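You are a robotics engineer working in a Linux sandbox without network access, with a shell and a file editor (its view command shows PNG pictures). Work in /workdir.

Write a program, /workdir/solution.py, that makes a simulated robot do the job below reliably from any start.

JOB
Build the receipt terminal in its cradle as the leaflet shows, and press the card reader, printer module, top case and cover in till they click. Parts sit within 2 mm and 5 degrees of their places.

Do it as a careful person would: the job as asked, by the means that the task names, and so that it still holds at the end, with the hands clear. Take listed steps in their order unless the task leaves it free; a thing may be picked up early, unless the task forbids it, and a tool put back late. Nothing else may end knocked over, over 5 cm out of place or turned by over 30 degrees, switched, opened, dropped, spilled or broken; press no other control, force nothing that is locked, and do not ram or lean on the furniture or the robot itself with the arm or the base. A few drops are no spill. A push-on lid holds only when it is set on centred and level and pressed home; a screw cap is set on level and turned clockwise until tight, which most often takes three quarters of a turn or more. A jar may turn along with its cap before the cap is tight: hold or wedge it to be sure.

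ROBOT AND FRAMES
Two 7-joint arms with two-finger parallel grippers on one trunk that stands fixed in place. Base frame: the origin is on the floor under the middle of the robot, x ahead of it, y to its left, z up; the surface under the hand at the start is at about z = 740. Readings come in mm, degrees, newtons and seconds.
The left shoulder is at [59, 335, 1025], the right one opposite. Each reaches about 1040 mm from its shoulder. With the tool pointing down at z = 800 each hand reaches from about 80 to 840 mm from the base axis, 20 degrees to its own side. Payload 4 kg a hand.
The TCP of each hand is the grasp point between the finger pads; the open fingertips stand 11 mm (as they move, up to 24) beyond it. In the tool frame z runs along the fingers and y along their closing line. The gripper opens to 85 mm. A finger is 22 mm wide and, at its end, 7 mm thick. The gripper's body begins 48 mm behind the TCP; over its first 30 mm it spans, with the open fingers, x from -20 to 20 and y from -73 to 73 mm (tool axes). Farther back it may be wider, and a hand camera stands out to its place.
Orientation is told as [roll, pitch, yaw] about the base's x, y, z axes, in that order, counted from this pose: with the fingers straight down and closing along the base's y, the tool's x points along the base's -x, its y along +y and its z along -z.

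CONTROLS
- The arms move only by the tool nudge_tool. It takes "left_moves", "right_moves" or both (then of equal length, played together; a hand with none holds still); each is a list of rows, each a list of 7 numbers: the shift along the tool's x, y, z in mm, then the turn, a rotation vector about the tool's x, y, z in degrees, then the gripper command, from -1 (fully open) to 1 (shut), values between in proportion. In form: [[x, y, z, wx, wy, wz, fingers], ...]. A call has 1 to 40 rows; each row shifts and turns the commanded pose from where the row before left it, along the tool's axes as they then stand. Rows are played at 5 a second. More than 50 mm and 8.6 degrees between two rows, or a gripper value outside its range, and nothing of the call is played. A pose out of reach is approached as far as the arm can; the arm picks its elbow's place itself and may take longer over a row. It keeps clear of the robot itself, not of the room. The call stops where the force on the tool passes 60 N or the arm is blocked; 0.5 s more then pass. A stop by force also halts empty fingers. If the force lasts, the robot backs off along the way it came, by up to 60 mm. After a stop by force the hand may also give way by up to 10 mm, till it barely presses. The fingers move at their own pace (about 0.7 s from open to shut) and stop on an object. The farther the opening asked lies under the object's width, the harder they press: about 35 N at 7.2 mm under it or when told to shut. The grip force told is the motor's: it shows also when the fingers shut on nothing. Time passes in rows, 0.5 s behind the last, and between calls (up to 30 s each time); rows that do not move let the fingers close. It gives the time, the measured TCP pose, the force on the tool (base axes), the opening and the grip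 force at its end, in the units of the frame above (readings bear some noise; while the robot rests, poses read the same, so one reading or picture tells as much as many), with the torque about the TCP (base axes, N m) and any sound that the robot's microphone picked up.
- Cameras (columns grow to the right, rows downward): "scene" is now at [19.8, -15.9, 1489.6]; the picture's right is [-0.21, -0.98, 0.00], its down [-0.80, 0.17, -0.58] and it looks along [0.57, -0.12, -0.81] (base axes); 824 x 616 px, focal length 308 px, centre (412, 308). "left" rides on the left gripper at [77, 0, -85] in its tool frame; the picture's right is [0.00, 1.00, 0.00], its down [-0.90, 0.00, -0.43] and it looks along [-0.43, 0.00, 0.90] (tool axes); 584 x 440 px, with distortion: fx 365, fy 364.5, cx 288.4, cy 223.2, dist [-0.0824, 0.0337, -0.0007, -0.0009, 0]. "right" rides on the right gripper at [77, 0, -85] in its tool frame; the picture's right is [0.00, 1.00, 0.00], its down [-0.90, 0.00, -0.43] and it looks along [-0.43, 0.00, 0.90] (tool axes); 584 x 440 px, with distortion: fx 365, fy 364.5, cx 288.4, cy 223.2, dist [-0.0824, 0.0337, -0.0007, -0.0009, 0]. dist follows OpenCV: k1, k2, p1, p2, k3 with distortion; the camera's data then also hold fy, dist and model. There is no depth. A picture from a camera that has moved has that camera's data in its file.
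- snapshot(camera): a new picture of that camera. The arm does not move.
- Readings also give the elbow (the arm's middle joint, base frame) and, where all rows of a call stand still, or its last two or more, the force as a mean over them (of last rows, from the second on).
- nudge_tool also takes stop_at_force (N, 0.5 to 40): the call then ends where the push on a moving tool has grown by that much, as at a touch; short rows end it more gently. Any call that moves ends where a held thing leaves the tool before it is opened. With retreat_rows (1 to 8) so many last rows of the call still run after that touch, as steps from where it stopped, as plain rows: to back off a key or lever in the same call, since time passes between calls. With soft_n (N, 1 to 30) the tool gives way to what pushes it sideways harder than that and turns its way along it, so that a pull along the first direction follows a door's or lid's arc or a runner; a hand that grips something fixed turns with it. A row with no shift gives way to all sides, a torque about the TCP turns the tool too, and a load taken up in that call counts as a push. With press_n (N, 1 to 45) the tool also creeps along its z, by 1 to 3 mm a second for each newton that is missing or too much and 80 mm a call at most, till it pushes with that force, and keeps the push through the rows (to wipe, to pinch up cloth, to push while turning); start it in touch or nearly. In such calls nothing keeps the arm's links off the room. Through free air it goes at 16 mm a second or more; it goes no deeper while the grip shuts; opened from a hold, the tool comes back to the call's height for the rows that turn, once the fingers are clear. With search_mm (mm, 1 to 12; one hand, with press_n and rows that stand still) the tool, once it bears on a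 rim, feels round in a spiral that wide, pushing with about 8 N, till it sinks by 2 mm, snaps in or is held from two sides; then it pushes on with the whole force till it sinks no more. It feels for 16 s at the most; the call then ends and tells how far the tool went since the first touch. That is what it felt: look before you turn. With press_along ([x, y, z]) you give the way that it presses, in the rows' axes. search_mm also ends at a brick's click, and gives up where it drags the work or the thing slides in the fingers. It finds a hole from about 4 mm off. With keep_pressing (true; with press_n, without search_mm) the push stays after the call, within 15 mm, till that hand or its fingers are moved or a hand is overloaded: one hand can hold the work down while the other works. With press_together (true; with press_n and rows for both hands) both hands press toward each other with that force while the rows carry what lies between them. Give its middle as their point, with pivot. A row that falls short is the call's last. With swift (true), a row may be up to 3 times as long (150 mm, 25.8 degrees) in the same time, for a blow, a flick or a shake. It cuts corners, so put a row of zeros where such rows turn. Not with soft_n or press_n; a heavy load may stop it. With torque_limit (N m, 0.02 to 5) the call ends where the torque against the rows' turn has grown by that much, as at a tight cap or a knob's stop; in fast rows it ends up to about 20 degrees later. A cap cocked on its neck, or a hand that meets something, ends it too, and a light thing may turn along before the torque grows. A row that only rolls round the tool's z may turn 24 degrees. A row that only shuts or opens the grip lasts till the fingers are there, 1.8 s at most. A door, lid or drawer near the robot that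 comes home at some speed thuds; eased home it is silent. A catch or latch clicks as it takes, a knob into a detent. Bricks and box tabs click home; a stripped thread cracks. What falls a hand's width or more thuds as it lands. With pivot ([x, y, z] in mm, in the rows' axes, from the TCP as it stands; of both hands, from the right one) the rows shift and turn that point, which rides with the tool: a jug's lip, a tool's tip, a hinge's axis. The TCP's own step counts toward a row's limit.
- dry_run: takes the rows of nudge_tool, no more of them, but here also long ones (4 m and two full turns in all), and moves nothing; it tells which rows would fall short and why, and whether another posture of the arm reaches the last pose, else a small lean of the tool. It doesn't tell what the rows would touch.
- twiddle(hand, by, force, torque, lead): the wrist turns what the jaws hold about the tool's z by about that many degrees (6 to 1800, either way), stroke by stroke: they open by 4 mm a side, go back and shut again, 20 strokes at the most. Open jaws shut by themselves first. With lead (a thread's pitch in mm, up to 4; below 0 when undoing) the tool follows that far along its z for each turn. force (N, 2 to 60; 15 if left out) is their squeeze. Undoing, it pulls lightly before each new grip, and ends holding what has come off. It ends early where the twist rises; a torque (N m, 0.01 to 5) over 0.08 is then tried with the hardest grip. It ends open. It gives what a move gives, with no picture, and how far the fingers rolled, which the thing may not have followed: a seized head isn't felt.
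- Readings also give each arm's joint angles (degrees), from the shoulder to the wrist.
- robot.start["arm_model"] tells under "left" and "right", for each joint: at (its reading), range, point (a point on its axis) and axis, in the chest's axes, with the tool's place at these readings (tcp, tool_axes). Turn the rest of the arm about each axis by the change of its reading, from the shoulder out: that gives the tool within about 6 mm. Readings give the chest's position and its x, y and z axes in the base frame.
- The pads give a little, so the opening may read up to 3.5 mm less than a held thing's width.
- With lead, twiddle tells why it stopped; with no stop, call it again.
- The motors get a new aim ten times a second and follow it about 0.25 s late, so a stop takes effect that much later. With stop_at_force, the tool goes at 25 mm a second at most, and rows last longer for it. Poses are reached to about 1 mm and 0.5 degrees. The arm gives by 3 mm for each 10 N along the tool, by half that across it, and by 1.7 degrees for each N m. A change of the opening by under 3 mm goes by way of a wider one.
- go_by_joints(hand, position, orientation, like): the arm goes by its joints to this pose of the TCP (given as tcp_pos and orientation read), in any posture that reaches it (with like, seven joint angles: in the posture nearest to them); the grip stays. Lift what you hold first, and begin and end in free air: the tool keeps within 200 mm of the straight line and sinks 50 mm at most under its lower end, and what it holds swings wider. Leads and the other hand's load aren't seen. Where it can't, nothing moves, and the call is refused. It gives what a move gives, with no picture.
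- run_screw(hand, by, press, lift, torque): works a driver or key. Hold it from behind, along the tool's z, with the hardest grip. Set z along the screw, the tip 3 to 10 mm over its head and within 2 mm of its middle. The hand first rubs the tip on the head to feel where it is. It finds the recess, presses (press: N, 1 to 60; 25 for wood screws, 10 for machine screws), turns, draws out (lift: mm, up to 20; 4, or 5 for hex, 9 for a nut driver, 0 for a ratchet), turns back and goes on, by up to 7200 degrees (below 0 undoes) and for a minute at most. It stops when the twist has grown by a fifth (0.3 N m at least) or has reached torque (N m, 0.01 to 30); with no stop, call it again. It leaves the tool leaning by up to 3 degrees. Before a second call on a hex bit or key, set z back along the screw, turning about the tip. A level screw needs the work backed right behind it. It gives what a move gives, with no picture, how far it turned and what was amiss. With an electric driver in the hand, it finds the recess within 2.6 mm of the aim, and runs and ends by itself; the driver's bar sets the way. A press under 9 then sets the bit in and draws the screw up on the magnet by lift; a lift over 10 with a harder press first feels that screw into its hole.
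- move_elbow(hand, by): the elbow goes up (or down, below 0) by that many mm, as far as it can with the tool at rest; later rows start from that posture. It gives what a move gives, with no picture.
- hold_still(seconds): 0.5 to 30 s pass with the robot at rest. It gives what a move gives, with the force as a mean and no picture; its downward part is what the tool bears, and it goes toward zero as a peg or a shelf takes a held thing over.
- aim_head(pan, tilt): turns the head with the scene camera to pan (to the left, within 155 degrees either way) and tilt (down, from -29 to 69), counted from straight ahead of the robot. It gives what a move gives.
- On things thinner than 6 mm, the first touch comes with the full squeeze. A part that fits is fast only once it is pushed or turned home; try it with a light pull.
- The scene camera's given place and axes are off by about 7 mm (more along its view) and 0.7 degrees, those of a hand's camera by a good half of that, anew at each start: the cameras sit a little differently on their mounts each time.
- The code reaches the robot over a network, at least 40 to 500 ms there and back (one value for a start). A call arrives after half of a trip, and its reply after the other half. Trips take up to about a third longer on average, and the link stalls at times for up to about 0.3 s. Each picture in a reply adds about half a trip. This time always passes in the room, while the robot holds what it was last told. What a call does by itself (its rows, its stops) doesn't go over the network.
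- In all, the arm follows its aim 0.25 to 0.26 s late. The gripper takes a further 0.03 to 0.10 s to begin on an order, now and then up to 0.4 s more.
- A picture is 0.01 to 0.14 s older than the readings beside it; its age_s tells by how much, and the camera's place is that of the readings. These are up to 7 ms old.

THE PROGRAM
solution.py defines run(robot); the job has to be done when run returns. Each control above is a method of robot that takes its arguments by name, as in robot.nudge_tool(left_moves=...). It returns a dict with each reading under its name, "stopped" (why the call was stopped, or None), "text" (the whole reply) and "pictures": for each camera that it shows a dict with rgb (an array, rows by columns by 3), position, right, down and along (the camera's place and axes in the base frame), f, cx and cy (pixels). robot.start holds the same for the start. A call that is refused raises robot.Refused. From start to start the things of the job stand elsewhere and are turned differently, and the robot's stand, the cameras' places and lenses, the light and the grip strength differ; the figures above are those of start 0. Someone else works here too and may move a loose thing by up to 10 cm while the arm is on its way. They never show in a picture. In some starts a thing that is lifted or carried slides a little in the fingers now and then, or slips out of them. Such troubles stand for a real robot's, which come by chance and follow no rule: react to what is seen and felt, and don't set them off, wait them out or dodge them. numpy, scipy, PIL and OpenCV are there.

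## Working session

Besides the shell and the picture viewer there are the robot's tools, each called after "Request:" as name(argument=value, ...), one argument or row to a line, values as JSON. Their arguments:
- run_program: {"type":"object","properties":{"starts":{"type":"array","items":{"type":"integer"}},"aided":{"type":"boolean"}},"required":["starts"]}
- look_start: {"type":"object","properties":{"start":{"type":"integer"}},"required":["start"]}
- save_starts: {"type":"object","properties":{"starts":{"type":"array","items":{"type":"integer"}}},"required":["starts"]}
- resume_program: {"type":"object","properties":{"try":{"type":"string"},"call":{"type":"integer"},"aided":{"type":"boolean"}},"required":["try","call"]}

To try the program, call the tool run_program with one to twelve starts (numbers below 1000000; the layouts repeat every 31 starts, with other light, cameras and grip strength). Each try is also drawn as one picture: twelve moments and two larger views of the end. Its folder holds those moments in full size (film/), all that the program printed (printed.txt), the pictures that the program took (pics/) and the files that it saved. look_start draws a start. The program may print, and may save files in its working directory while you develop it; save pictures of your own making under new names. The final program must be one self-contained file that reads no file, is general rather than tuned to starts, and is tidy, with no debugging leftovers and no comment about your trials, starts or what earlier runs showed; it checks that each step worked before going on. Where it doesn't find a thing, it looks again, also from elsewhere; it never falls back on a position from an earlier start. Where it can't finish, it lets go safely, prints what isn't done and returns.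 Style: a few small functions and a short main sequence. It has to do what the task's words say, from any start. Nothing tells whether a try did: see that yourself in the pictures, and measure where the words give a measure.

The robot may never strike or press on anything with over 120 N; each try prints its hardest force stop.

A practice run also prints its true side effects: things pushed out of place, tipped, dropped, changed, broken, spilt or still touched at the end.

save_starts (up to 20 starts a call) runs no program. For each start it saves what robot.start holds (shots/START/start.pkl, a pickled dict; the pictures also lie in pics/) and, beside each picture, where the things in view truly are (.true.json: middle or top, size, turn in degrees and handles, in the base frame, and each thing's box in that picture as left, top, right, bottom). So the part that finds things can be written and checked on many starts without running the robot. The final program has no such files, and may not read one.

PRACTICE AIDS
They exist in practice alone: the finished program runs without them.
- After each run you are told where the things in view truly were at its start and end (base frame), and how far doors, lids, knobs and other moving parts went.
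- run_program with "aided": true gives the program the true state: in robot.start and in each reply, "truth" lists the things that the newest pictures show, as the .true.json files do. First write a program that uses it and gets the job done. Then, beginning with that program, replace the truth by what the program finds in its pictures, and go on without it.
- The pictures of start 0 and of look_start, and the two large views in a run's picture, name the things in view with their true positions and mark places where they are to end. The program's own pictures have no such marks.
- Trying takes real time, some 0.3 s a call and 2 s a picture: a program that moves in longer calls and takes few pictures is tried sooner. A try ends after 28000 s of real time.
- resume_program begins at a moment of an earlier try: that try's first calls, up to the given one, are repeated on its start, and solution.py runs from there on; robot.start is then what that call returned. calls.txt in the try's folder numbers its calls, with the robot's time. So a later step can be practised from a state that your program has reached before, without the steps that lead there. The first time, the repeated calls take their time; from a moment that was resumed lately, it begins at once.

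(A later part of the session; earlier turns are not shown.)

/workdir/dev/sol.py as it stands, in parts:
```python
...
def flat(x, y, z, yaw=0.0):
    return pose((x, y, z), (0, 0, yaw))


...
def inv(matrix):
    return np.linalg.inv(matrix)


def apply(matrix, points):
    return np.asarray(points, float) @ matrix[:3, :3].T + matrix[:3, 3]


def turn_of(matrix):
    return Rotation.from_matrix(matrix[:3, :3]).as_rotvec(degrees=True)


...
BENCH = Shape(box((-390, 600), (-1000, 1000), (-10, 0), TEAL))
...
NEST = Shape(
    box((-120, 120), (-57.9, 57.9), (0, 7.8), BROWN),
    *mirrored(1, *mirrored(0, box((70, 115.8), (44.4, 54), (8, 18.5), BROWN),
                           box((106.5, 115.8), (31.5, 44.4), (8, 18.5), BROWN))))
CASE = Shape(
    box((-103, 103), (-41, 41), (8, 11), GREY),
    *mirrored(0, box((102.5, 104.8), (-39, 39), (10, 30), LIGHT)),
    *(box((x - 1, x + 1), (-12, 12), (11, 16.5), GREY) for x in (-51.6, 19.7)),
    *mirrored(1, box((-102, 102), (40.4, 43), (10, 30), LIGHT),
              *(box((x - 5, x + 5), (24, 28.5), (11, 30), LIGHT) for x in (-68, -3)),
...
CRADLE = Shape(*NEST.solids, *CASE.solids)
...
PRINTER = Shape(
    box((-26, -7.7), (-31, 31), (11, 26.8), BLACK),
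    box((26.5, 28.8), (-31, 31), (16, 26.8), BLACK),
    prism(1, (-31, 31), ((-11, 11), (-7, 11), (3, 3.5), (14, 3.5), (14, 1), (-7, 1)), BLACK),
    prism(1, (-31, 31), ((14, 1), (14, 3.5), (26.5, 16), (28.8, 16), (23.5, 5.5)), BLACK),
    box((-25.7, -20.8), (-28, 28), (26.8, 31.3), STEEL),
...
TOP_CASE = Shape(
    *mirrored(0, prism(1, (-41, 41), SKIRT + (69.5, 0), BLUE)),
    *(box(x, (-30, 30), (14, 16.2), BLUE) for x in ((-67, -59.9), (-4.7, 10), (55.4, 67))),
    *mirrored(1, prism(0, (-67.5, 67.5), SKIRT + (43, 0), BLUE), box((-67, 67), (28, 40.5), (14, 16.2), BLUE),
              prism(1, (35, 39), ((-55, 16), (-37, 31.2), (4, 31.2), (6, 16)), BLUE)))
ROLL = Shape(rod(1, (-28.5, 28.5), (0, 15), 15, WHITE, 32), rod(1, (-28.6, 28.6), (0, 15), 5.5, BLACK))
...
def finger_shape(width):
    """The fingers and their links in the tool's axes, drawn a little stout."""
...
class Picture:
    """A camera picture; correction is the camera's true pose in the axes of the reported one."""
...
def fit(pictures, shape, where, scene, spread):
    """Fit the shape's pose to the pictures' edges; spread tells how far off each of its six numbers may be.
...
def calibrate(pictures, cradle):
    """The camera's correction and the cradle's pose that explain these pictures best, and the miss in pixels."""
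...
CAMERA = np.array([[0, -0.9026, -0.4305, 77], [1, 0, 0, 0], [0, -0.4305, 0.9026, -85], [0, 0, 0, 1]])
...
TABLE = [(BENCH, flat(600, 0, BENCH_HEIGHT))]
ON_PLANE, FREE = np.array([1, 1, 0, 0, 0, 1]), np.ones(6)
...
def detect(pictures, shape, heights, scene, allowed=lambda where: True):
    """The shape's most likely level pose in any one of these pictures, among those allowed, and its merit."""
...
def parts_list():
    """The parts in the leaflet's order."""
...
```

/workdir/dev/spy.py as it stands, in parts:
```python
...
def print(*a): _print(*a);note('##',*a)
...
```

View /workdir/v/z160.png

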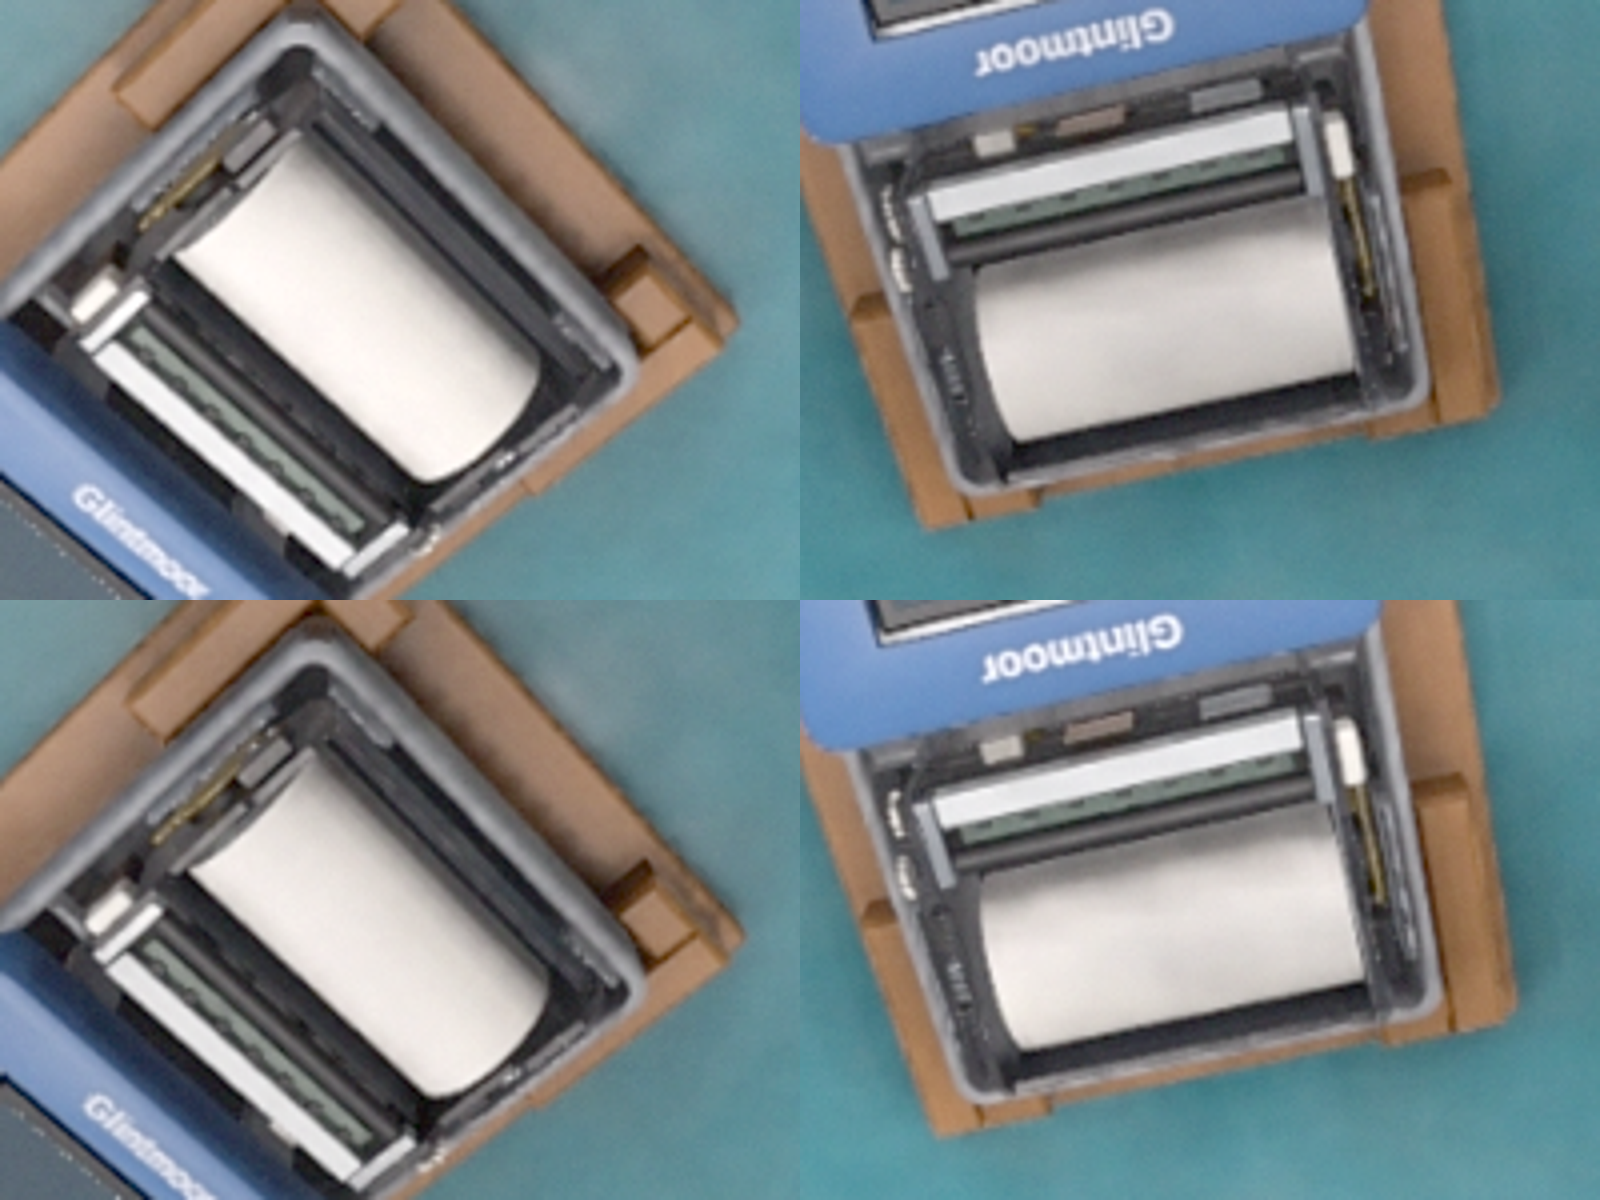

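```bash
cd /workdir; cat dev/p2_vision.py; cat dev/spy.py dev/offroll.py
```

```text
def tip_reach(width):
    """How far the fingertips stand beyond the tool point at this opening."""
    return np.interp(width, (0, 10, 25.5, 40.6, 55, 70.7, 85), (23.9, 24.1, 23.9, 22.3, 19.8, 16.0, 10.5))


@functools.cache
def finger_shape(width):
    """The fingers and their links in the tool's axes, drawn a little stout."""
    y, z = width / 2, tip_reach(width)
    return Shape(*mirrored(1, box((-12.5, 12.5), (y - 0.7, y + 9), (z - 40, z + 1), BLACK),
                           prism(0, (-8, 8), np.add((y, z), ((7, 0), (14, -10), (16, -42), (7, -42))), BLACK),
                           box((-15, 15), (y + 1, y + 22), (z - 80, z - 40), BLACK),
                           box((-15, 15), (y + 15, y + 52), (z - 90, z - 48), BLACK)))


# ---------------------------------------------------------------- seeing


class Picture:
    """A camera picture; correction is the camera's true pose in the axes of the reported one."""

    def __init__(self, data, correction=np.eye(4), fingers=()):
        self.rgb = cv2.GaussianBlur(data["rgb"].astype(np.float32), (0, 0), 0.7)
        self.reported = np.eye(4)
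        self.reported[:3, :3] = Rotation.from_matrix(np.c_[data["right"], data["down"], data["along"]]).as_matrix()
        self.reported[:3, 3] = data["position"]
        self.pose = self.reported @ correction
        self.lens = np.array([[data["f"], 0, data["cx"]], [0, data.get("fy", data["f"]), data["cy"]], [0, 0, 1.0]])
        self.dist = np.array(data.get("dist", np.zeros(5)), float)
        self.fingers = list(fingers)

    def project(self, points):
        local = apply(inv(self.pose), points)
        x, y = np.moveaxis(np.clip(local[..., :2] / np.maximum(local[..., 2:], 1), -2, 2), -1, 0)
        k1, k2, p1, p2, k3 = self.dist
        r2 = x * x + y * y
        radial = 1 + r2 * (k1 + r2 * (k2 + r2 * k3))
        bent = np.stack([x * radial + 2 * p1 * x * y + p2 * (r2 + 2 * x * x),
                         y * radial + 2 * p2 * x * y + p1 * (r2 + 2 * y * y)], -1)
        return bent * np.diag(self.lens)[:2] + self.lens[:2, 2]

    def rays(self, pixels):
        straight = cv2.undistortPoints(np.array(pixels, float).reshape(-1, 1, 2), self.lens, self.dist)[:, 0]
        return unit(np.c_[straight, np.ones(len(straight))] @ self.pose[:3, :3].T)

    def holds(self, pixels, margin=4):
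        return np.all((pixels > margin) & (pixels < np.array(self.rgb.shape[1::-1]) - 1 - margin), axis=-1)

    def grid(self, step, first=0):
        return np.stack(np.meshgrid(*(np.arange(first, size, step) for size in self.rgb.shape[1::-1])), -1)

    def clear(self):
        """The share of each pixel that the fingers leave free."""
        grid = self.grid(4, 2)
        free = render(self.fingers, self.pose[:3, 3], self.rays(grid))[2].reshape(grid.shape[:2]) < 0
        return cv2.resize(cv2.erode(free.astype(np.float32), np.ones((3, 3))), self.rgb.shape[1::-1])

    def shows(self, pixels):
        """Which of a two-dimensional array of pixels lie in the picture, clear of the fingers."""
        return cv2.remap(self.clear, pixels.astype(np.float32), None, cv2.INTER_LINEAR) > 0.9

    def sample(self, pixels):
        """Colours at a two-dimensional array of pixels."""
        return cv2.remap(self.rgb, pixels.astype(np.float32), None, cv2.INTER_LINEAR, borderMode=cv2.BORDER_REPLICATE)


def render(scene, origins, directions):
    """Colour, depth and index of the thing that each ray meets; scene is a list of (shape, pose).

    Steep faces of steel mirror the bench.
    """
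    colour, depth = np.zeros((len(directions), 3)), np.full(len(directions), np.inf)
    index = np.full(len(directions), -1)
    for k, (shape, where) in enumerate(scene):
        starts = np.broadcast_to(apply(inv(where), origins), directions.shape)
        local = directions @ where[:3, :3]
        radius = np.linalg.norm(shape.high - shape.middle)
        near = np.flatnonzero(np.linalg.norm(np.cross(shape.middle - starts, local), axis=1) < radius)
        hit, solid, normal = shape.cast(starts[near], local[near])
        first = hit < depth[near]
        near, paint, normal = near[first], shape.colours[solid[first]], normal[first]
        upward = normal @ where[2, :3]
        mirrors = np.all(paint == STEEL, 1) & (directions[near, 2] < 2 * upward * np.sum(local[near] * normal, 1))
        colour[near] = np.where(mirrors[:, None], SHEEN, paint * (0.6 + 0.4 * upward[:, None]))
        depth[near], index[near] = hit[first], k
    return colour, depth, index


def from_above(scene, x, y):
    """The scene's colours and heights on the grid of these coordinates."""
    origins = np.stack(np.meshgrid(x, y, 2000, indexing="ij"), -1).reshape(-1, 3)
    colour, depth, _ = render(scene, origins, np.tile((0, 0, -1.0), (len(origins), 1)))
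    return colour.reshape(len(x), len(y), 3), 2000 - depth.reshape(len(x), len(y))


@dataclass
class Edges:
    """The visible edge points of a shape, and how strongly the picture steps near each."""
    points: np.ndarray
    pixels: np.ndarray
    normals: np.ndarray
    strength: np.ndarray

    @property
    def offsets(self):
        """The offsets along the normals, in pixels, for which the strength is given."""
        return (np.arange(self.strength.shape[1]) - self.strength.shape[1] // 2) / 2

    def shifts(self, picture, where):
        """How far each point moves along its normal with the shape at this pose."""
        return np.sum((picture.project(apply(where, self.points)) - self.pixels) * self.normals, 1)

    def nearest_peak(self, around, within):
        """For each point the offset of the best step near the given one, and its strength."""
        window = np.exp(-0.5 * ((self.offsets - around[:, None]) / within) ** 2)
        peaks = (self.strength >= np.roll(self.strength, 1, 1)) & (self.strength > np.roll(self.strength, -1, 1))
        peaks[:, [0, -1]] = False
        merit = self.strength * window * peaks
        best, rows = merit.argmax(1).clip(1, len(self.offsets) - 2), np.arange(len(around))
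        before, at, after = (self.strength[rows, best + k] for k in (-1, 0, 1))
        between = np.clip(0.5 * (before - after) / np.minimum(before - 2 * at + after, -1e-6), -0.5, 0.5)
        return self.offsets[best] + between * (self.offsets[1] - self.offsets[0]), at * (merit.max(1) > 0.02)

    def matches(self):
        """The points, the pixels where the picture shows them, and the normals weighted by trust."""
        found, strength = self.nearest_peak(np.zeros(len(self.points)), 1.3)
        return self.points, self.pixels + found[:, None] * self.normals, self.normals * strength[:, None]


def find_edges(picture, shape, where, scene, reach):
    """Compare the picture with the edges that the shape would show there, up to reach pixels to each side."""
    eye = picture.pose[:3, 3]
    sight = apply(inv(where), eye) - shape.points
    left, right = np.sum(sight * shape.left, 1) > 0, np.sum(sight * shape.right, 1) > 0
    sharp = np.sum(shape.left * shape.right, 1) < 0.6
    pixels = picture.project(apply(where, shape.points))
    in_shadow = (np.abs(shape.points[:, 2]) <= 0.5) & (tilt_of(where) < 45)
    keep = ((left != right) | (left & sharp)) & picture.holds(pixels) & ~in_shadow
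    if not keep.any():
        return None
    points, pixels = shape.points[keep], pixels[keep]
    along = unit(picture.project(apply(where, points + shape.tangents[keep])) - pixels)
    normals = along[:, ::-1] * (-1, 1)
    everything = [(shape, where), *scene, *picture.fingers]
    probes = np.vstack([pixels, pixels + 1.2 * normals, pixels - 1.2 * normals])
    colour, depth, index = (np.stack(np.split(a, 3)) for a in render(everything, eye, picture.rays(probes)))
    step = colour[1] - colour[2]
    keep = ((depth[0] > np.linalg.norm(apply(where, points) - eye, axis=1) - 0.6) & (np.linalg.norm(step, axis=1) > 25)
            & np.all(index <= len(scene), axis=0))
    if keep.sum() < 8:
        return None
    points, pixels, along, normals, step = (a[keep] for a in (points, pixels, along, normals, step))
    offsets = np.arange(-reach - 2, reach + 2.1, 0.5)
    across = pixels[:, None] + offsets[:, None] * normals[:, None]
    profile = sum(picture.sample(across + k * along[:, None]) for k in (-2, -1, 0, 1, 2)) / 5
    slope = np.gradient(profile, 0.5, axis=1)
    agreeing = np.maximum(np.einsum("nsc,nc->ns", slope, unit(step)), 0)
    strength = 0.8 * agreeing + 0.2 * np.linalg.norm(slope, axis=2)
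    return Edges(points, pixels, normals, strength / (strength + 12))


def moved(shape, where, change):
    """The pose after a shift and turn (six numbers) in the shape's own axes, about its middle."""
    return where @ pose(shape.middle + change[:3], change[3:]) @ pose(-shape.middle)


def best_change(edges, jacobian, blur):
    """The change, in units of its spread, that lays the most edge points on steps of the picture."""
    random = np.random.default_rng(0)
    every = 1 + len(jacobian) // 400
    count, jacobian = jacobian.shape[1], jacobian[::every]
    elite, scatter = np.zeros((1, count)), 1.0
    for size in (3000, 1000, 600, 400):
        strength = gaussian_filter1d(edges.strength[::every], 2 * max(blur * scatter, 0.5), axis=1, mode="nearest")
        strength[:, [0, -1]] = 0
        trials = elite[np.arange(size) % len(elite)] + scatter * random.standard_normal((size, count))
        trials[:len(elite)] = elite
        index = np.rint((trials @ jacobian.T - edges.offsets[0]) * 2).astype(int).clip(0, len(edges.offsets) - 1)
        score = strength[np.arange(len(jacobian)), index].mean(1) - 0.002 * np.sum(trials ** 2, 1)
        elite, scatter = trials[np.argsort(-score)[:12]], scatter * 0.35
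    return elite[0]


def fit(pictures, shape, where, scene, spread):
    """Fit the shape's pose to the pictures' edges; spread tells how far off each of its six numbers may be.

    Returns the pose and the share of its edges that the pictures bear out.
    """
    spread = np.multiply(spread, (1.0, 1, 1, 1, shape is not ROLL, 1))
    basis = np.diag(spread)[np.flatnonzero(spread)]
    total, support = np.zeros(len(basis)), 0.0
    scale = pictures[0].lens[0, 0] / np.linalg.norm(apply(where, shape.middle) - pictures[0].pose[:3, 3])
    swing = scale * (max(spread[:3]) + np.radians(max(spread[3:])) * np.linalg.norm(shape.high - shape.middle) / 2)
    for reach in (int(min(5 + 3 * swing, 70)), 4, 4):
        here, *nudged = (moved(shape, where, (total + k) @ basis) for k in (0, *np.eye(len(basis)) / 100))
        seen = [(picture, edges) for picture in pictures if (edges := find_edges(picture, shape, here, scene, reach))]
        if not seen:
            return where, 0.0
        jacobian = 100 * np.hstack([[edges.shifts(picture, near) for near in nudged] for picture, edges in seen]).T
        edges = Edges(*map(np.concatenate, zip(*(vars(edges).values() for _, edges in seen))))
        change = best_change(edges, jacobian, swing / 5) if reach > 4 else np.zeros(len(basis))
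        for within in (2.0, 1.3, 1.0, 1.0):
            found, strength = edges.nearest_peak(jacobian @ change, within)
            miss = found - jacobian @ change
            weighted = jacobian.T * strength / (1 + (miss / (0.6 * within)) ** 2)
            change += np.linalg.solve(weighted @ jacobian + np.eye(len(basis)), weighted @ miss - total - change)
        total += change
        support = np.mean((strength > 0.25) & (np.abs(miss) < 1.2))
    return moved(shape, where, total @ basis), support


class Markings:
    """The fine pattern that a picture shows on a shape, kept to know it again."""

    def __init__(self, picture, shape, where):
        grid, eye = picture.grid(3), picture.pose[:3, 3]
        rays = picture.rays(grid)
        _, depth, index = render([(shape, where), *picture.fingers], eye, rays)
        inner = cv2.erode(np.uint8(index == 0).reshape(grid.shape[:2]), np.ones((5, 5))).ravel() > 0
        self.points = np.vstack([shape.middle, apply(inv(where), eye + rays[inner] * depth[inner, None])])
        self.pattern = self.read(picture, where)

    def read(self, picture, where):
        grey, pixels = np.log(picture.rgb.mean(2) + 20), np.float32(picture.project(apply(where, self.points))[None])
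        return unit(cv2.remap(grey - cv2.GaussianBlur(grey, (0, 0), 2.5), pixels, None, cv2.INTER_LINEAR)[0])

    def match(self, picture, where):
        return self.pattern @ self.read(picture, where)


def calibrate(pictures, cradle):
    """The camera's correction and the cradle's pose that explain these pictures best, and the miss in pixels."""
    scene = [(BENCH, cradle)]
    seen = [fit([picture], CRADLE, cradle, scene, (4, 4, 7, 0.3, 0.3, 1.5))[0] for picture in pictures]
    numbers = np.zeros(9)

    def unpack(numbers):
        return pose(numbers[:3], numbers[3:6]), cradle @ flat(*numbers[6:8], 0, numbers[8])

    def misses(numbers, matches):
        correction, where = unpack(numbers)
        for picture in pictures:
            picture.pose = picture.reported @ correction
        return np.concatenate([np.sum((picture.project(apply(where, points)) - pixels) * normals, 1)
                               for picture, (points, pixels, normals) in zip(pictures, matches)])

    for scale in (3.0, 0.3, 0.3):
        matches = [find_edges(picture, CRADLE, where, scene, 4).matches() for picture, where in zip(pictures, seen)]
        numbers = least_squares(misses, numbers, args=(matches,), loss="cauchy", f_scale=scale, max_nfev=15).x
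        miss = np.median(np.abs(misses(numbers, matches)))
        seen = [unpack(numbers)[1]] * len(pictures)
    return *unpack(numbers), miss


# ======== development harness
import pickle, time, traceback
np.set_printoptions(suppress=True, linewidth=220)
TRUE={'green battery':'battery','main board':'board','keypad':'keypad','display':'display','small paper roll':'roll','card reader':'reader','terminal printer module':'printer','top case':'top case','printer cover':'cover','bottom case':'cradle'}
NAMES={id(v):k for k,v in list(globals().items()) if isinstance(v,Shape)}
LOG=dict(calls=[],pics=[],fits=[],truth={},first={});TR=[]
def six(T): return np.r_[T[:3,3],turn_of(T)].round(2)
def tpose(t): return flat(*t['centre'][:2],740 if t['name']=='bottom case' else t['foot_top_z'][0],t.get('yaw',0)+90)
def note(*a): TR.append(' '.join(str(x) for x in a))
_print=print
def print(*a): _print(*a);note('##',*a)
class Spy:
    def __init__(s,r): s.r=r;s.start=r.start;s.Refused=r.Refused;s.n=0;s.side='left';s.see(r.start)
    def see(s,r):
        for t in r.get('truth') or []:
            if t['name'] in TRUE: LOG['truth'][TRUE[t['name']]]=t;LOG['first'].setdefault(TRUE[t['name']],t)
    def __getattr__(s,name):
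        def call(**k):
            r=getattr(s.r,name)(**k);s.n+=1;s.see(r)
            s.side='left' if 'left_moves' in k else 'right' if 'right_moves' in k else k.get('hand',s.side)
            d=s.side;o={a:b for a,b in k.items() if not a.endswith('_moves')}
            if name=='snapshot': s.truth=r.get('truth')
            elif name!='hold_still' or k['seconds']!=0.5:
                st=r.get('stopped') or ''
                note(s.n,d[0],len(k.get(d+'_moves',[])) or name,*[f'{a[:6]}={b}' for a,b in o.items()],*r.get(d+'_tcp_pos',[]),'|',*r.get(d+'_orientation',[]),'F',*r.get(d+'_force',[]),'w',r.get(d+'_grip_width'),'FORCE' if 'as was asked' in st else st,r.get('heard',''))
                if 'press_n' in k or name=='dry_run': note('   ',[l for l in r['text'].split('\n') if not l.startswith(('left','right','chest','head','t:'))])
            s.last=r;LOG['calls'].append((name,k,{a:b for a,b in r.items() if a not in('pictures','text','truth')}))
            return r
        return call
_look=Hand.look
def look(h):
    p=_look(h);p.no=len(LOG['pics']);d=h.robot.last['pictures'][h.side]
    LOG['pics'].append(dict(side=h.side,data=dict(d,rgb=cv2.imencode('.png',d['rgb'])[1]),tool=h.tool,width=h.width,C=h.correction,call=h.robot.n,truth=h.robot.truth,force=h.reply.get(h.side+'_mean force')))
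    note(h.robot.n,'pic',p.no,h.side,h.tool[:3,3].round(1),'F',h.reply.get(h.side+'_mean force'));return p
Hand.look=look
_fit=fit
def fit(pictures,shape,where,scene,spread,*a,**k):
    W,s=_fit(pictures,shape,where,scene,spread,*a,**k);picture=pictures[0]
    if not QUIET:
        LOG['fits'].append(dict(pic=picture.no,shape=NAMES[id(shape)],start=where,where=W,support=s,spread=spread,scene=[(NAMES[id(a)],b) for a,b in scene]))
        note('   fit',len(LOG['fits'])-1,'pic',picture.no,NAMES[id(shape)],six(inv(where)@W),'s',round(s,2))
    return W,s
QUIET=[]
def quiet(name):
    f=globals().get(name)
    def g(*a,**k):
        QUIET.append(1)
        try: return f(*a,**k)
        finally: QUIET.pop()
    if f: globals()[name]=g
quiet('calibrate');quiet('detect');quiet('detect_askew')
_askew=detect_askew
def detect_askew(pictures,shape,scene,*a):
    t=time.time();W,m=_askew(pictures,shape,scene,*a)
    note('   askewno',len(LOG.get('askew',[])),'pics',pictures[0].no)
    LOG.setdefault('askew',[]).append(dict(pics=[p.no for p in pictures],shape=NAMES[id(shape)],scene=[(NAMES[id(a)],b) for a,b in scene],where=W,merit=m,time=time.time()-t))
    return W,m
main=run
def run(robot):
    try: main(Spy(robot))
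    except Exception: print(traceback.format_exc()[-900:])
    pickle.dump(LOG,open('log.pkl','wb'));open('trace.txt','w').write('\n'.join(TR)+'\n')


# ======== development: let the roll go off centre
_release=Load.release
def release(load,away):
    if load.part.shape is ROLL and load.where()[2,3]>750:
        s=1 if int(abs(load.hand.tool[0,3])*10)%2 else -1
        load.hand.trim(flat(0,2.3*s,0)@load.hand.tool,.3);note('## OFF',s)
    _release(load,away)
Load.release=release
```

```bash
cd /workdir; cat > dev/t_rolloff.py <<'E'
import sys,glob,json; sys.path.insert(0,'/workdir/dev')
import sol; from sol import *
from PIL import Image
from multiprocessing import Pool
np.set_printoptions(suppress=True,linewidth=200)
def six(T): return np.r_[T[:3,3],turn_of(T)].round(2)
def load(f,C=np.eye(4)):
    d=json.load(open(f[:-4]+'.json'));d['rgb']=np.array(Image.open(f).convert('RGB'));p=Picture(d,C)
    p.fingers=[(finger_shape(85),p.reported@inv(CAMERA))];return p
def job(run):
    fs=sorted(f for f in glob.glob(run+'/pics/*.png') if 'scene' not in f and not f.split('/')[-1].startswith('000'))
    cr,_=detect([load(f) for f in fs[:8]],CRADLE,[740],TABLE);C={}
    for side in ('right','left'):
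        g=[f for f in fs[8:20] if side in f][:6];C[side],cr,miss=calibrate([load(f) for f in g],cr)
    out=[f'{run} cradle {six(cr)}']
    def aimed(f):
        p=json.load(open(f[:-4]+'.json'));return np.linalg.norm(np.array(p['position'])+230*np.array(p['along'])-apply(cr,(78,0,15.4+ROLL.top)))<5
    g=[f for f in fs if aimed(f)]
    for a in zip(g[::2],g[1::2]):
        P=[load(f,C['left' if 'left' in f else 'right']) for f in a]
        def sc(case,wo): return [(s,w) for s,w in [(BENCH,cr),(NEST,cr),(CASE,case)]+[(p.shape,case@flat(p.seat[0],0,p.seat[1])) for p in parts_list()[:-1]] if s is not wo]
        case,s0=fit(P,CASE,cr,sc(cr,CASE),.6*ON_PLANE);o=f'  {a[0][-13:]} case {six(inv(cr)@case)[[0,1,5]]} {s0:.2f}'
        for n,sh,x,z in (('roll',ROLL,78,15.4),('printer',PRINTER,69.5,11),('top',TOP_CASE,-35.5,30)):
            w,s=fit(P,sh,case@flat(x,0,z),sc(case,sh),1.5*FREE);o+=f' | {n} {(apply(inv(case@flat(x,0,z))@w,sh.middle)-sh.middle).round(2)} {s:.2f} y={apply(w,sh.middle)[1]:.1f}'
        out.append(o)
    return '\n'.join(out)
if __name__=='__main__':
    for o in Pool(3).imap(job,sorted(sum((glob.glob(f'runs/{a}*') for a in sys.argv[1:]),[]))): print(o,flush=True)
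E
cat dev/p[0-9]_*.py > dev/sol.py; nproc; time OMP_NUM_THREADS=1 python dev/t_rolloff.py 047
```

```text
2
runs/047_start149 cradle [595.16 -39.67 740.     0.     0.    -0.08]
  459_right.png case [-0.67  0.27  0.25] 0.81 | roll [-0.19  0.02  0.4 ] 0.94 y=-39.1 | printer [ 0.29 -0.16  0.48] 0.60 y=-39.8 | top [-0.59  0.11 -0.22] 0.90 y=-39.4
runs/047_start150 cradle [645.73  60.05 740.     0.     0.     0.02]
  /438_left.png case [ 0.23 -0.16 -0.17] 0.83 | roll [-0.3   0.65  0.29] 0.82 y=60.3 | printer [0.35 0.28 0.65] 0.62 y=59.5 | top [-0.75 -0.27 -0.18] 0.87 y=59.7
runs/047_start151 cradle [594.97 -40.05 740.     0.     0.    -0.01]
  /536_left.png case [-0.12  0.38 -0.14] 0.77 | roll [-0.17  0.21  0.39] 0.94 y=-39.7 | printer [-0.05  0.13  0.49] 0.66 y=-40.2 | top [-0.76  0.02  0.06] 0.89 y=-39.6
  578_right.png case [-0.47  0.53  0.22] 0.78 | roll [-0.31  0.05  0.84] 0.83 y=-39.2 | printer [ 0.14 -0.13  0.78] 0.54 y=-39.9 | top [-0.69  0.19  0.32] 0.87 y=-39.5
runs/047_start152 cradle [694.96 -40.11 740.     0.     0.    -0.06]
  479_right.png case [-0.06 -0.6   0.55] 0.79 | roll [-0.01  0.36  1.07] 0.91 y=-39.7 | printer [ 0.38 -0.11  0.8 ] 0.66 y=-40.7 | top [0.04 0.45 0.97] 0.87 y=-40.6
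  515_right.png case [ 0.16 -0.6   0.56] 0.76 | roll [-0.07  0.31  0.72] 0.91 y=-39.7 | printer [ 0.27 -0.06  0.47] 0.67 y=-40.7 | top [-0.15  0.47  0.77] 0.88 y=-40.6
runs/047_start153 cradle [695.14 -39.79 740.     0.     0.    -0.02]
  407_right.png case [-0.09  0.21  0.05] 0.77 | roll [-0.09  0.21  0.65] 0.90 y=-39.3 | printer [ 0.09 -0.03  0.6 ] 0.68 y=-40.1 | top [-0.3  0.1  0.6] 0.83 y=-39.5
runs/047_start154 cradle [595.17 -89.64 740.     0.     0.    -0.02]
  /365_left.png case [ 0.87  0.54 -0.46] 0.77 | roll [-0.14  0.11  1.26] 0.83 y=-89.6 | printer [-0.07 -0.2   0.7 ] 0.57 y=-90.4 | top [-0.04 -1.    1.17] 0.80 y=-89.8
runs/047_start155 cradle [ 594.77 -140.07  740.      0.      0.     -0.07]
  /432_left.png case [-0.34  0.92 -0.12] 0.88 | roll [-0.09 -0.89  0.49] 0.96 y=-140.3 | printer [ 0.35 -0.24  0.82] 0.72 y=-140.1 | top [-0.15 -0.18  0.69] 0.84 y=-139.2
runs/047_start156 cradle [645.08 -89.57 740.     0.     0.    -0.04]
  437_right.png case [ 0.25 -0.08  0.37] 0.83 | roll [-0.18  0.21  0.23] 0.87 y=-89.0 | printer [ 0.4  -0.18  0.56] 0.67 y=-89.9 | top [-0.59  0.26  0.06] 0.90 y=-89.6
runs/047_start157 cradle [644.83  60.01 740.     0.     0.     0.03]
  /521_left.png case [-0.26  0.5  -0.22] 0.80 | roll [-0.17  0.27  0.37] 0.88 y=60.5 | printer [0.51 0.38 0.78] 0.68 y=60.2 | top [-0.69  0.    0.03] 0.90 y=60.6
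runs/047_start158 cradle [595.3  -90.23 740.     0.     0.    -0.08]
  /446_left.png case [ 0.33 -0.26 -0.19] 0.77 | roll [-0.11 -0.25  0.86] 0.91 y=-91.1 | printer [ 0.06 -0.13  0.38] 0.60 y=-91.5 | top [-0.21 -0.2   0.54] 0.85 y=-90.5
runs/047_start159 cradle [644.76  10.42 740.     0.     0.     0.04]
  /579_left.png case [-0.18  0.42 -0.41] 0.76 | roll [-0.34  1.22  1.21] 0.85 y=11.5 | printer [-0.38 -0.08  0.39] 0.59 y=9.8 | top [-0.38 -0.72  0.74] 0.84 y=10.4
runs/047_start160 cradle [594.55 -89.64 740.     0.     0.    -0.02]
  458_right.png case [-0.58  0.48  0.23] 0.75 | roll [-0.08  1.56 -0.02] 0.97 y=-87.3 | printer [ 0.2  -0.33  0.24] 0.53 y=-89.7 | top [-0.55  0.1   0.34] 0.84 y=-89.2
  478_right.png case [-0.68  0.19  0.02] 0.76 | roll [-0.04  1.31  0.22] 0.96 y=-88.1 | printer [ 0.27 -0.25  0.55] 0.54 y=-90.2 | top [-0.51  0.18  0.59] 0.88 y=-89.3
real	0m46.223s
user	1m20.509s
sys	0m7.921s
```

```bash
cd /workdir; cmp solution.py /tmp/final_1540.py && grep -v '^ *note(' dev/p4_find.py
```

```text
# ---------------------------------------------------------------- finding

BENCH_HEIGHT = 740
TABLE = [(BENCH, flat(600, 0, BENCH_HEIGHT))]
ON_PLANE, FREE = np.array([1, 1, 0, 0, 0, 1]), np.ones(6)
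CELL = 2.5
SURVIVORS = ((70, 6), (70, 5), (60, 4), (40, 4), (25, 4), (16, 4), *[(12, 4)] * 4)    # families, and poses of each
UPRIGHT, OVERTURNED = (0, 0, 0), ((180, 0, 0), (90, 0, 0), (-90, 0, 0), (0, 90, 0), (0, -90, 0))


def tone(colours):
    """Colours on a scale on which hue counts for more than shade."""
    logs = np.log(colours.astype(np.float32) + 30)
    return logs - 0.7 * logs.mean(-1, keepdims=True) - 1.4


def likeness(picture, shape, where, scene):
    """How well the picture's colours agree with the shape standing there (1 at best), by how much that is better
    than with the scene alone, and what share of the shape is in view."""
    spans, up = list(np.linspace(shape.low - 7, shape.high + 7, 40).T), np.abs(where[2, :3]).argmax()
    spans[up] = shape.top if tilt_of(where) < 45 else shape.middle[up]
    pixels = picture.project(apply(where, np.stack(np.meshgrid(*spans), -1).reshape(-1, 3)))
    pixels = pixels[picture.shows(pixels[None])[0]]
    if len(pixels) < 300:
        return 0.0, 0.0, 0.0
    (own, depth, _), (rest, behind, _) = (render(things, picture.pose[:3, 3], picture.rays(pixels))
                                          for things in ([(shape, where)], scene))
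    tones = map(tone, (picture.sample(pixels[None])[0], np.where((depth < behind)[:, None], own, rest), rest))
    seen, drawn, without = (unit((a - a.mean(0)).ravel()) for a in tones)
    return seen @ drawn, seen @ drawn - max(seen @ without, 0), len(pixels) / 40 ** 2


def mean_likeness(pictures, shape, where, scene):
    """The same over several pictures, with the share of the one that shows most."""
    alike, gain, shares = np.transpose([likeness(picture, shape, where, scene) for picture in pictures])
    return *np.array([alike, gain]) @ shares / (shares.sum() + 1e-9), shares.max()


def measure(pictures, shape, starts, scene, spread):
    """Fit the shape from each of these poses; returns the best pose and its merit, from edges and colours together."""
    results = []
    for start in starts:
        where, support = fit(pictures, shape, start, scene, spread)
        alike, gain, share = mean_likeness(pictures, shape, where, scene)
        merit = (alike + support) / 2 * np.clip(gain / 0.06, 0, 1) * min(share / 0.7, 1)
        sunk = max(BENCH_HEIGHT - 2 - shape.lowest(where), 0)
        results.append((where, merit - min(tilt_of(where), 30) / 1000 - sunk / 50))
    return best_of(results)


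def best_of(results):
    return max(results, key=lambda result: result[1], default=(None, 0.0))


def both_ways(where):
    return [where, where @ flat(0, 0, 0, 180)]


@functools.cache
def top_view(shape, yaw):
    """The shape on the bench from straight above: three planes of contrast, rows along x and columns along y."""
    where = flat(0, 0, 0, yaw) @ shape.laid(UPRIGHT)
    half = np.abs(apply(where, shape.corners)).max(0) + 7
    x, y = (np.arange(-round(h / CELL), round(h / CELL) + 1) * CELL for h in half[:2])
    view = tone(cv2.GaussianBlur(from_above([(shape, where), (BENCH, np.eye(4))], x, y)[0], (0, 0), 0.6))
    return (view - view.mean((0, 1))).transpose(2, 0, 1)


def match_maps(picture, shape, grid):
    """For each heading, how like the shape's top view the picture is round each point of this level grid."""
    pixels = picture.project(grid)
    view, shown = tone(cv2.GaussianBlur(picture.sample(pixels), (0, 0), 0.6)), picture.shows(pixels)
    view[~shown] = np.median(view[shown], axis=0)
    spectrum, squares, maps = rfft2(view.transpose(2, 0, 1)), np.sum(view ** 2, 2), []
    for yaw in range(0, 360, 12):
        template = top_view(shape, yaw)
        size = np.array(template.shape[1:])
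        product = irfft2(np.sum(spectrum * rfft2(template, view.shape[:2]).conj(), 0)) / size.prod()
        means, power = (cv2.blur(a, size[::-1].tolist()) for a in (view, squares))
        drawn = 3 * np.mean(template ** 2)
        seen = np.maximum(power - np.einsum("rck,rck->rc", means, means), 0.2 * drawn)
        maps.append(np.pad(product[:1 - size[0], :1 - size[1]], np.c_[size // 2, size // 2]) / np.sqrt(drawn * seen))
    return np.array(maps)


def sightings(picture, shape, height):
    """Where the picture looks most like the shape standing level at this height, as (match, pose)."""
    eye, ahead = picture.pose[:3, 3], picture.pose[:3, 2]
    middle = eye + ahead * (height + shape.top - eye[2]) / ahead[2]
    grid = middle + CELL * np.dstack([*np.indices((256, 256)) - 128, np.zeros((256, 256))])
    maps = match_maps(picture, shape, grid)
    best, yaws = maps.max(0), 12 * maps.argmax(0)
    peaks = zip(*np.nonzero((best == cv2.dilate(best, np.ones((11, 11)))) & (best > 0.12)))
    return [(best[peak], flat(*grid[peak][:2], height, yaws[peak]) @ shape.laid(UPRIGHT)) for peak in peaks]


def detect(pictures, shape, heights, scene, allowed=lambda where: True):
    """The shape's most likely level pose in any one of these pictures, among those allowed, and its merit."""
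    found = [(match, where, picture) for picture in pictures for height in heights
             for match, where in sightings(picture, shape, height) if allowed(where)]
    results = []
    for _, where, picture in sorted(found, key=lambda sighting: -sighting[0])[:16]:
        results.append(measure([picture], shape, both_ways(where), scene, (4, 4, 0, 0, 0, 6)))
        if len(results) > 3 and best_of(results)[1] > 0.7:
            break
    return best_of(results)


@functools.cache
def aspects(shape):
    """Lines of sight from all sides; for each, the area that shows and points over it with their solids and normals."""
    radius, result = np.linalg.norm(shape.size) / 2, []
    plane = np.stack(np.meshgrid(*[np.linspace(-radius, radius, 36)] * 2), -1).reshape(-1, 2)
    for *across, sight in Rotation.random(500, 0).as_matrix():
        origins = radius * sight + plane @ across
        depth, solid, normal = shape.cast(shape.middle + origins, np.tile(-sight, (len(origins), 1)))
        hits = np.flatnonzero(depth < np.inf)
        some = np.resize(np.random.default_rng(0).permutation(hits), 120)
        result.append((sight, len(hits), origins[some] - depth[some, None] * sight, solid[some], normal[some]))
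    return [np.array(column) for column in zip(*result)]


def cells_at(coordinates, table):
    """The indices of the table's cells, each two units wide, at these coordinates."""
    return tuple(np.moveaxis(np.clip(coordinates / 2 + 0.5, 0, np.array(table.shape) - 1).astype(int), -1, 0))


def likely_turns(random, count):
    """Random rotation matrices of a thing that lies roughly on a face, most often on its underside or its top."""
    faces = random.choice([*[UPRIGHT] * 4, OVERTURNED[0], *OVERTURNED], count)
    tilts, yaws = random.normal(0, 18, (count, 3)), np.outer(random.uniform(0, 360, count), (0, 0, 1))
    yaws, tilts, faces = (Rotation.from_rotvec(turn, degrees=True) for turn in (yaws, tilts, faces))
    return (yaws * tilts * faces).as_matrix()


class Search:
    """Tries many poses of a shape at once, given as middles and rotation matrices, on the colours of some pictures."""

    def __init__(self, pictures, shape, scene):
        self.shape, self.corner = shape, apply(pictures[0].pose, (0, 0, 220))[:2] - 240
        heights = np.maximum(from_above(scene, *(self.corner[:, None] + np.arange(0, 480, 2)))[1], BENCH_HEIGHT)
        self.floor = cv2.erode(heights, np.ones((4, 4)))
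        self.rims = cv2.GaussianBlur(cv2.dilate(heights, np.ones((5, 5))), (0, 0), 4)
        self.views = [(picture, *self.colour_clues(picture, scene)) for picture in pictures]

    def height_of(self, points, over):
        return points[..., 2] - over[cells_at(points[..., :2] - self.corner, over)]

    def colour_clues(self, picture, scene):
        """For every other pixel, how much better each solid's colour explains it than the scene, whose nooks may lie
        in shadow; and the scene's depth."""
        pixels = picture.grid(2)
        eye, rays, seen = picture.pose[:3, 3], picture.rays(pixels), picture.sample(pixels)
        drawn, depth, _ = render(scene, eye, rays)
        light = 1 + np.clip(self.height_of(eye + rays * np.minimum(depth, 999)[:, None], self.rims) / 22, -0.7, 0)
        drawn, light = drawn.reshape(seen.shape), light.reshape(*seen.shape[:2], 1)
        seen = tone(seen * np.median(drawn.sum(2) / (seen.sum(2) + 1)))
        level, depth = 0.9 * self.shape.colours, depth.reshape(seen.shape[:2])
        steep = np.where(np.all(self.shape.colours == STEEL, 1, keepdims=True), SHEEN, 0.55 * self.shape.colours)
        colours = (*(drawn * light ** power for power in (0, 0.5, 1, 1.5)), *level, *steep)
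        misfits = np.log1p([70 * np.sum((seen - tone(colour)) ** 2, 2) for colour in colours])
        clues = np.where(picture.shows(pixels) & (depth < np.inf), misfits[:4].min(0) - misfits[4:], -0.4)
        clues[:, [0, -1]] = clues[:, :, [0, -1]] = -0.4
        return clues, depth

    def likely_places(self, random):
        """Points in the open that show much of the shape's colours round them: a family for each upright column."""
        columns = np.indices((16, 16, 1)).reshape(3, -1, 1).transpose(1, 2, 0) * 20 + (*self.corner + 80, BENCH_HEIGHT)
        points, size = columns + random.uniform(0, (20, 20, 85), (256, 800, 3)), int(np.median(self.shape.size) / 2)
        shares = np.bincount(aspects(self.shape)[3].ravel(), minlength=2 * len(self.shape.solids))
        heat = sum(np.log(0.1 + cv2.blur(np.average(np.maximum(clues, 0), 0, np.sqrt(shares)), (size, size)))
                   [cells_at(picture.project(points)[..., ::-1], depth)] for picture, clues, depth in self.views)
        heat[self.height_of(points, self.floor) < 0] = -np.inf
        best = np.argsort(-heat.max(1))[:SURVIVORS[0][0]]
        return points[best[:, None], np.argsort(-heat[best], 1)[:, :60]]

    def rate(self, middles, turns):
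        """Lift each pose out of the things under it; returns the middles and how well the pictures bear them out.

        A thing is more likely to lie on one of its faces than to lean.
        """
        outline = self.shape.points[::len(self.shape.points) // 80] - self.shape.middle
        sunk = -self.height_of(outline @ turns.transpose(0, 2, 1) + middles[:, None], self.floor).min(1)
        middles, scores = middles + np.outer(np.maximum(sunk - 1, 0), (0, 0, 1)), 0
        sights, areas, points, solids, normals = aspects(self.shape)
        for picture, clues, depth in self.views:
            eye = picture.pose[:3, 3]
            side = (np.einsum("nij,ni->nj", turns, eye - middles) @ sights.T).argmax(1)
            world = points[side] @ turns.transpose(0, 2, 1) + middles[:, None]
            cells = cells_at(picture.project(world)[..., ::-1], depth)
            in_front = np.linalg.norm(world - eye, axis=2) < depth[cells] + 3
            steep = np.einsum("npk,nk->np", normals[side], turns[:, 2]) < 0.45
            colour = solids[side] + len(self.shape.solids) * steep
            scores += areas[side] * np.mean(clues[(colour, *cells)] * in_front, 1)
        return middles, scores * np.interp(np.abs(turns[:, 2]).max(1), (0.8, 1), (0.75, 1))

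    def rough_poses(self):
        """Distinct poses that suit the pictures, the best first.

        In each round every pose gives way to the best of twelve variants, which differ less and less, and only the
        best poses of the best families are kept.
        """
        random = np.random.default_rng(0)
        places = self.likely_places(random)
        middles, families = np.tile(places.reshape(-1, 3), (12, 1, 1)), len(places)
        turns = np.array([likely_turns(random, len(variants)) for variants in middles])
        for step, (remaining, members) in enumerate(SURVIVORS):
            middles, scores = map(np.array, zip(*map(self.rate, middles, turns)))
            best = scores.max(0).reshape(families, -1)
            kept = np.argsort(-best)[:, :members] + best.shape[1] * np.arange(families)[:, None]
            kept, families = kept[np.argsort(-best.max(1))[:remaining]].ravel(), remaining
            middles, turns = (a[scores.argmax(0)[kept], kept] for a in (middles, turns))
            shifts, twists = random.normal(0, 0.8 ** step, (2, 12, len(kept), 3)) * (np.arange(12) > 0)[:, None, None]
            middles = middles + 5 * shifts
            turns = np.array([Rotation.from_rotvec(0.35 * twist).as_matrix() @ turns for twist in twists])
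        poses = []
        for k in np.argsort(-scores.max(0)[kept]):
            where = pose(middles[0, k], turn_of(turns[0, k])) @ pose(-self.shape.middle)
            if all(np.any(np.greater(gap(where, other), (8, 20))) for other in poses):
                poses.append(where)
        return poses


def detect_askew(pictures, shape, scene, allowed, guess):
    """The pose and merit of a shape that may lie anyhow and on other things, from views of one place from all sides."""
    results, spread, random = [], (3, 3, 3, 7, 7, 7), np.random.default_rng(0)
    for start in [guess, *filter(allowed, Search(pictures, shape, scene).rough_poses())][:24]:
        results.append(measure(pictures, shape, [start], scene, spread))
        if len(results) > 4 and best_of(results)[1] > 0.72:
            break
    for _ in range(2):
        where, merit = best_of(results)
        changes = [np.r_[0, 0, 0, flip] for flip in (UPRIGHT, *180 * np.eye(3))]
        changes += [*random.normal(0, 1.5 * np.array(spread), (6, 6))] * int(merit < 0.72)
        results.append(measure(pictures, shape, [moved(shape, where, change) for change in changes], scene, spread))
    return best_of(results)
```

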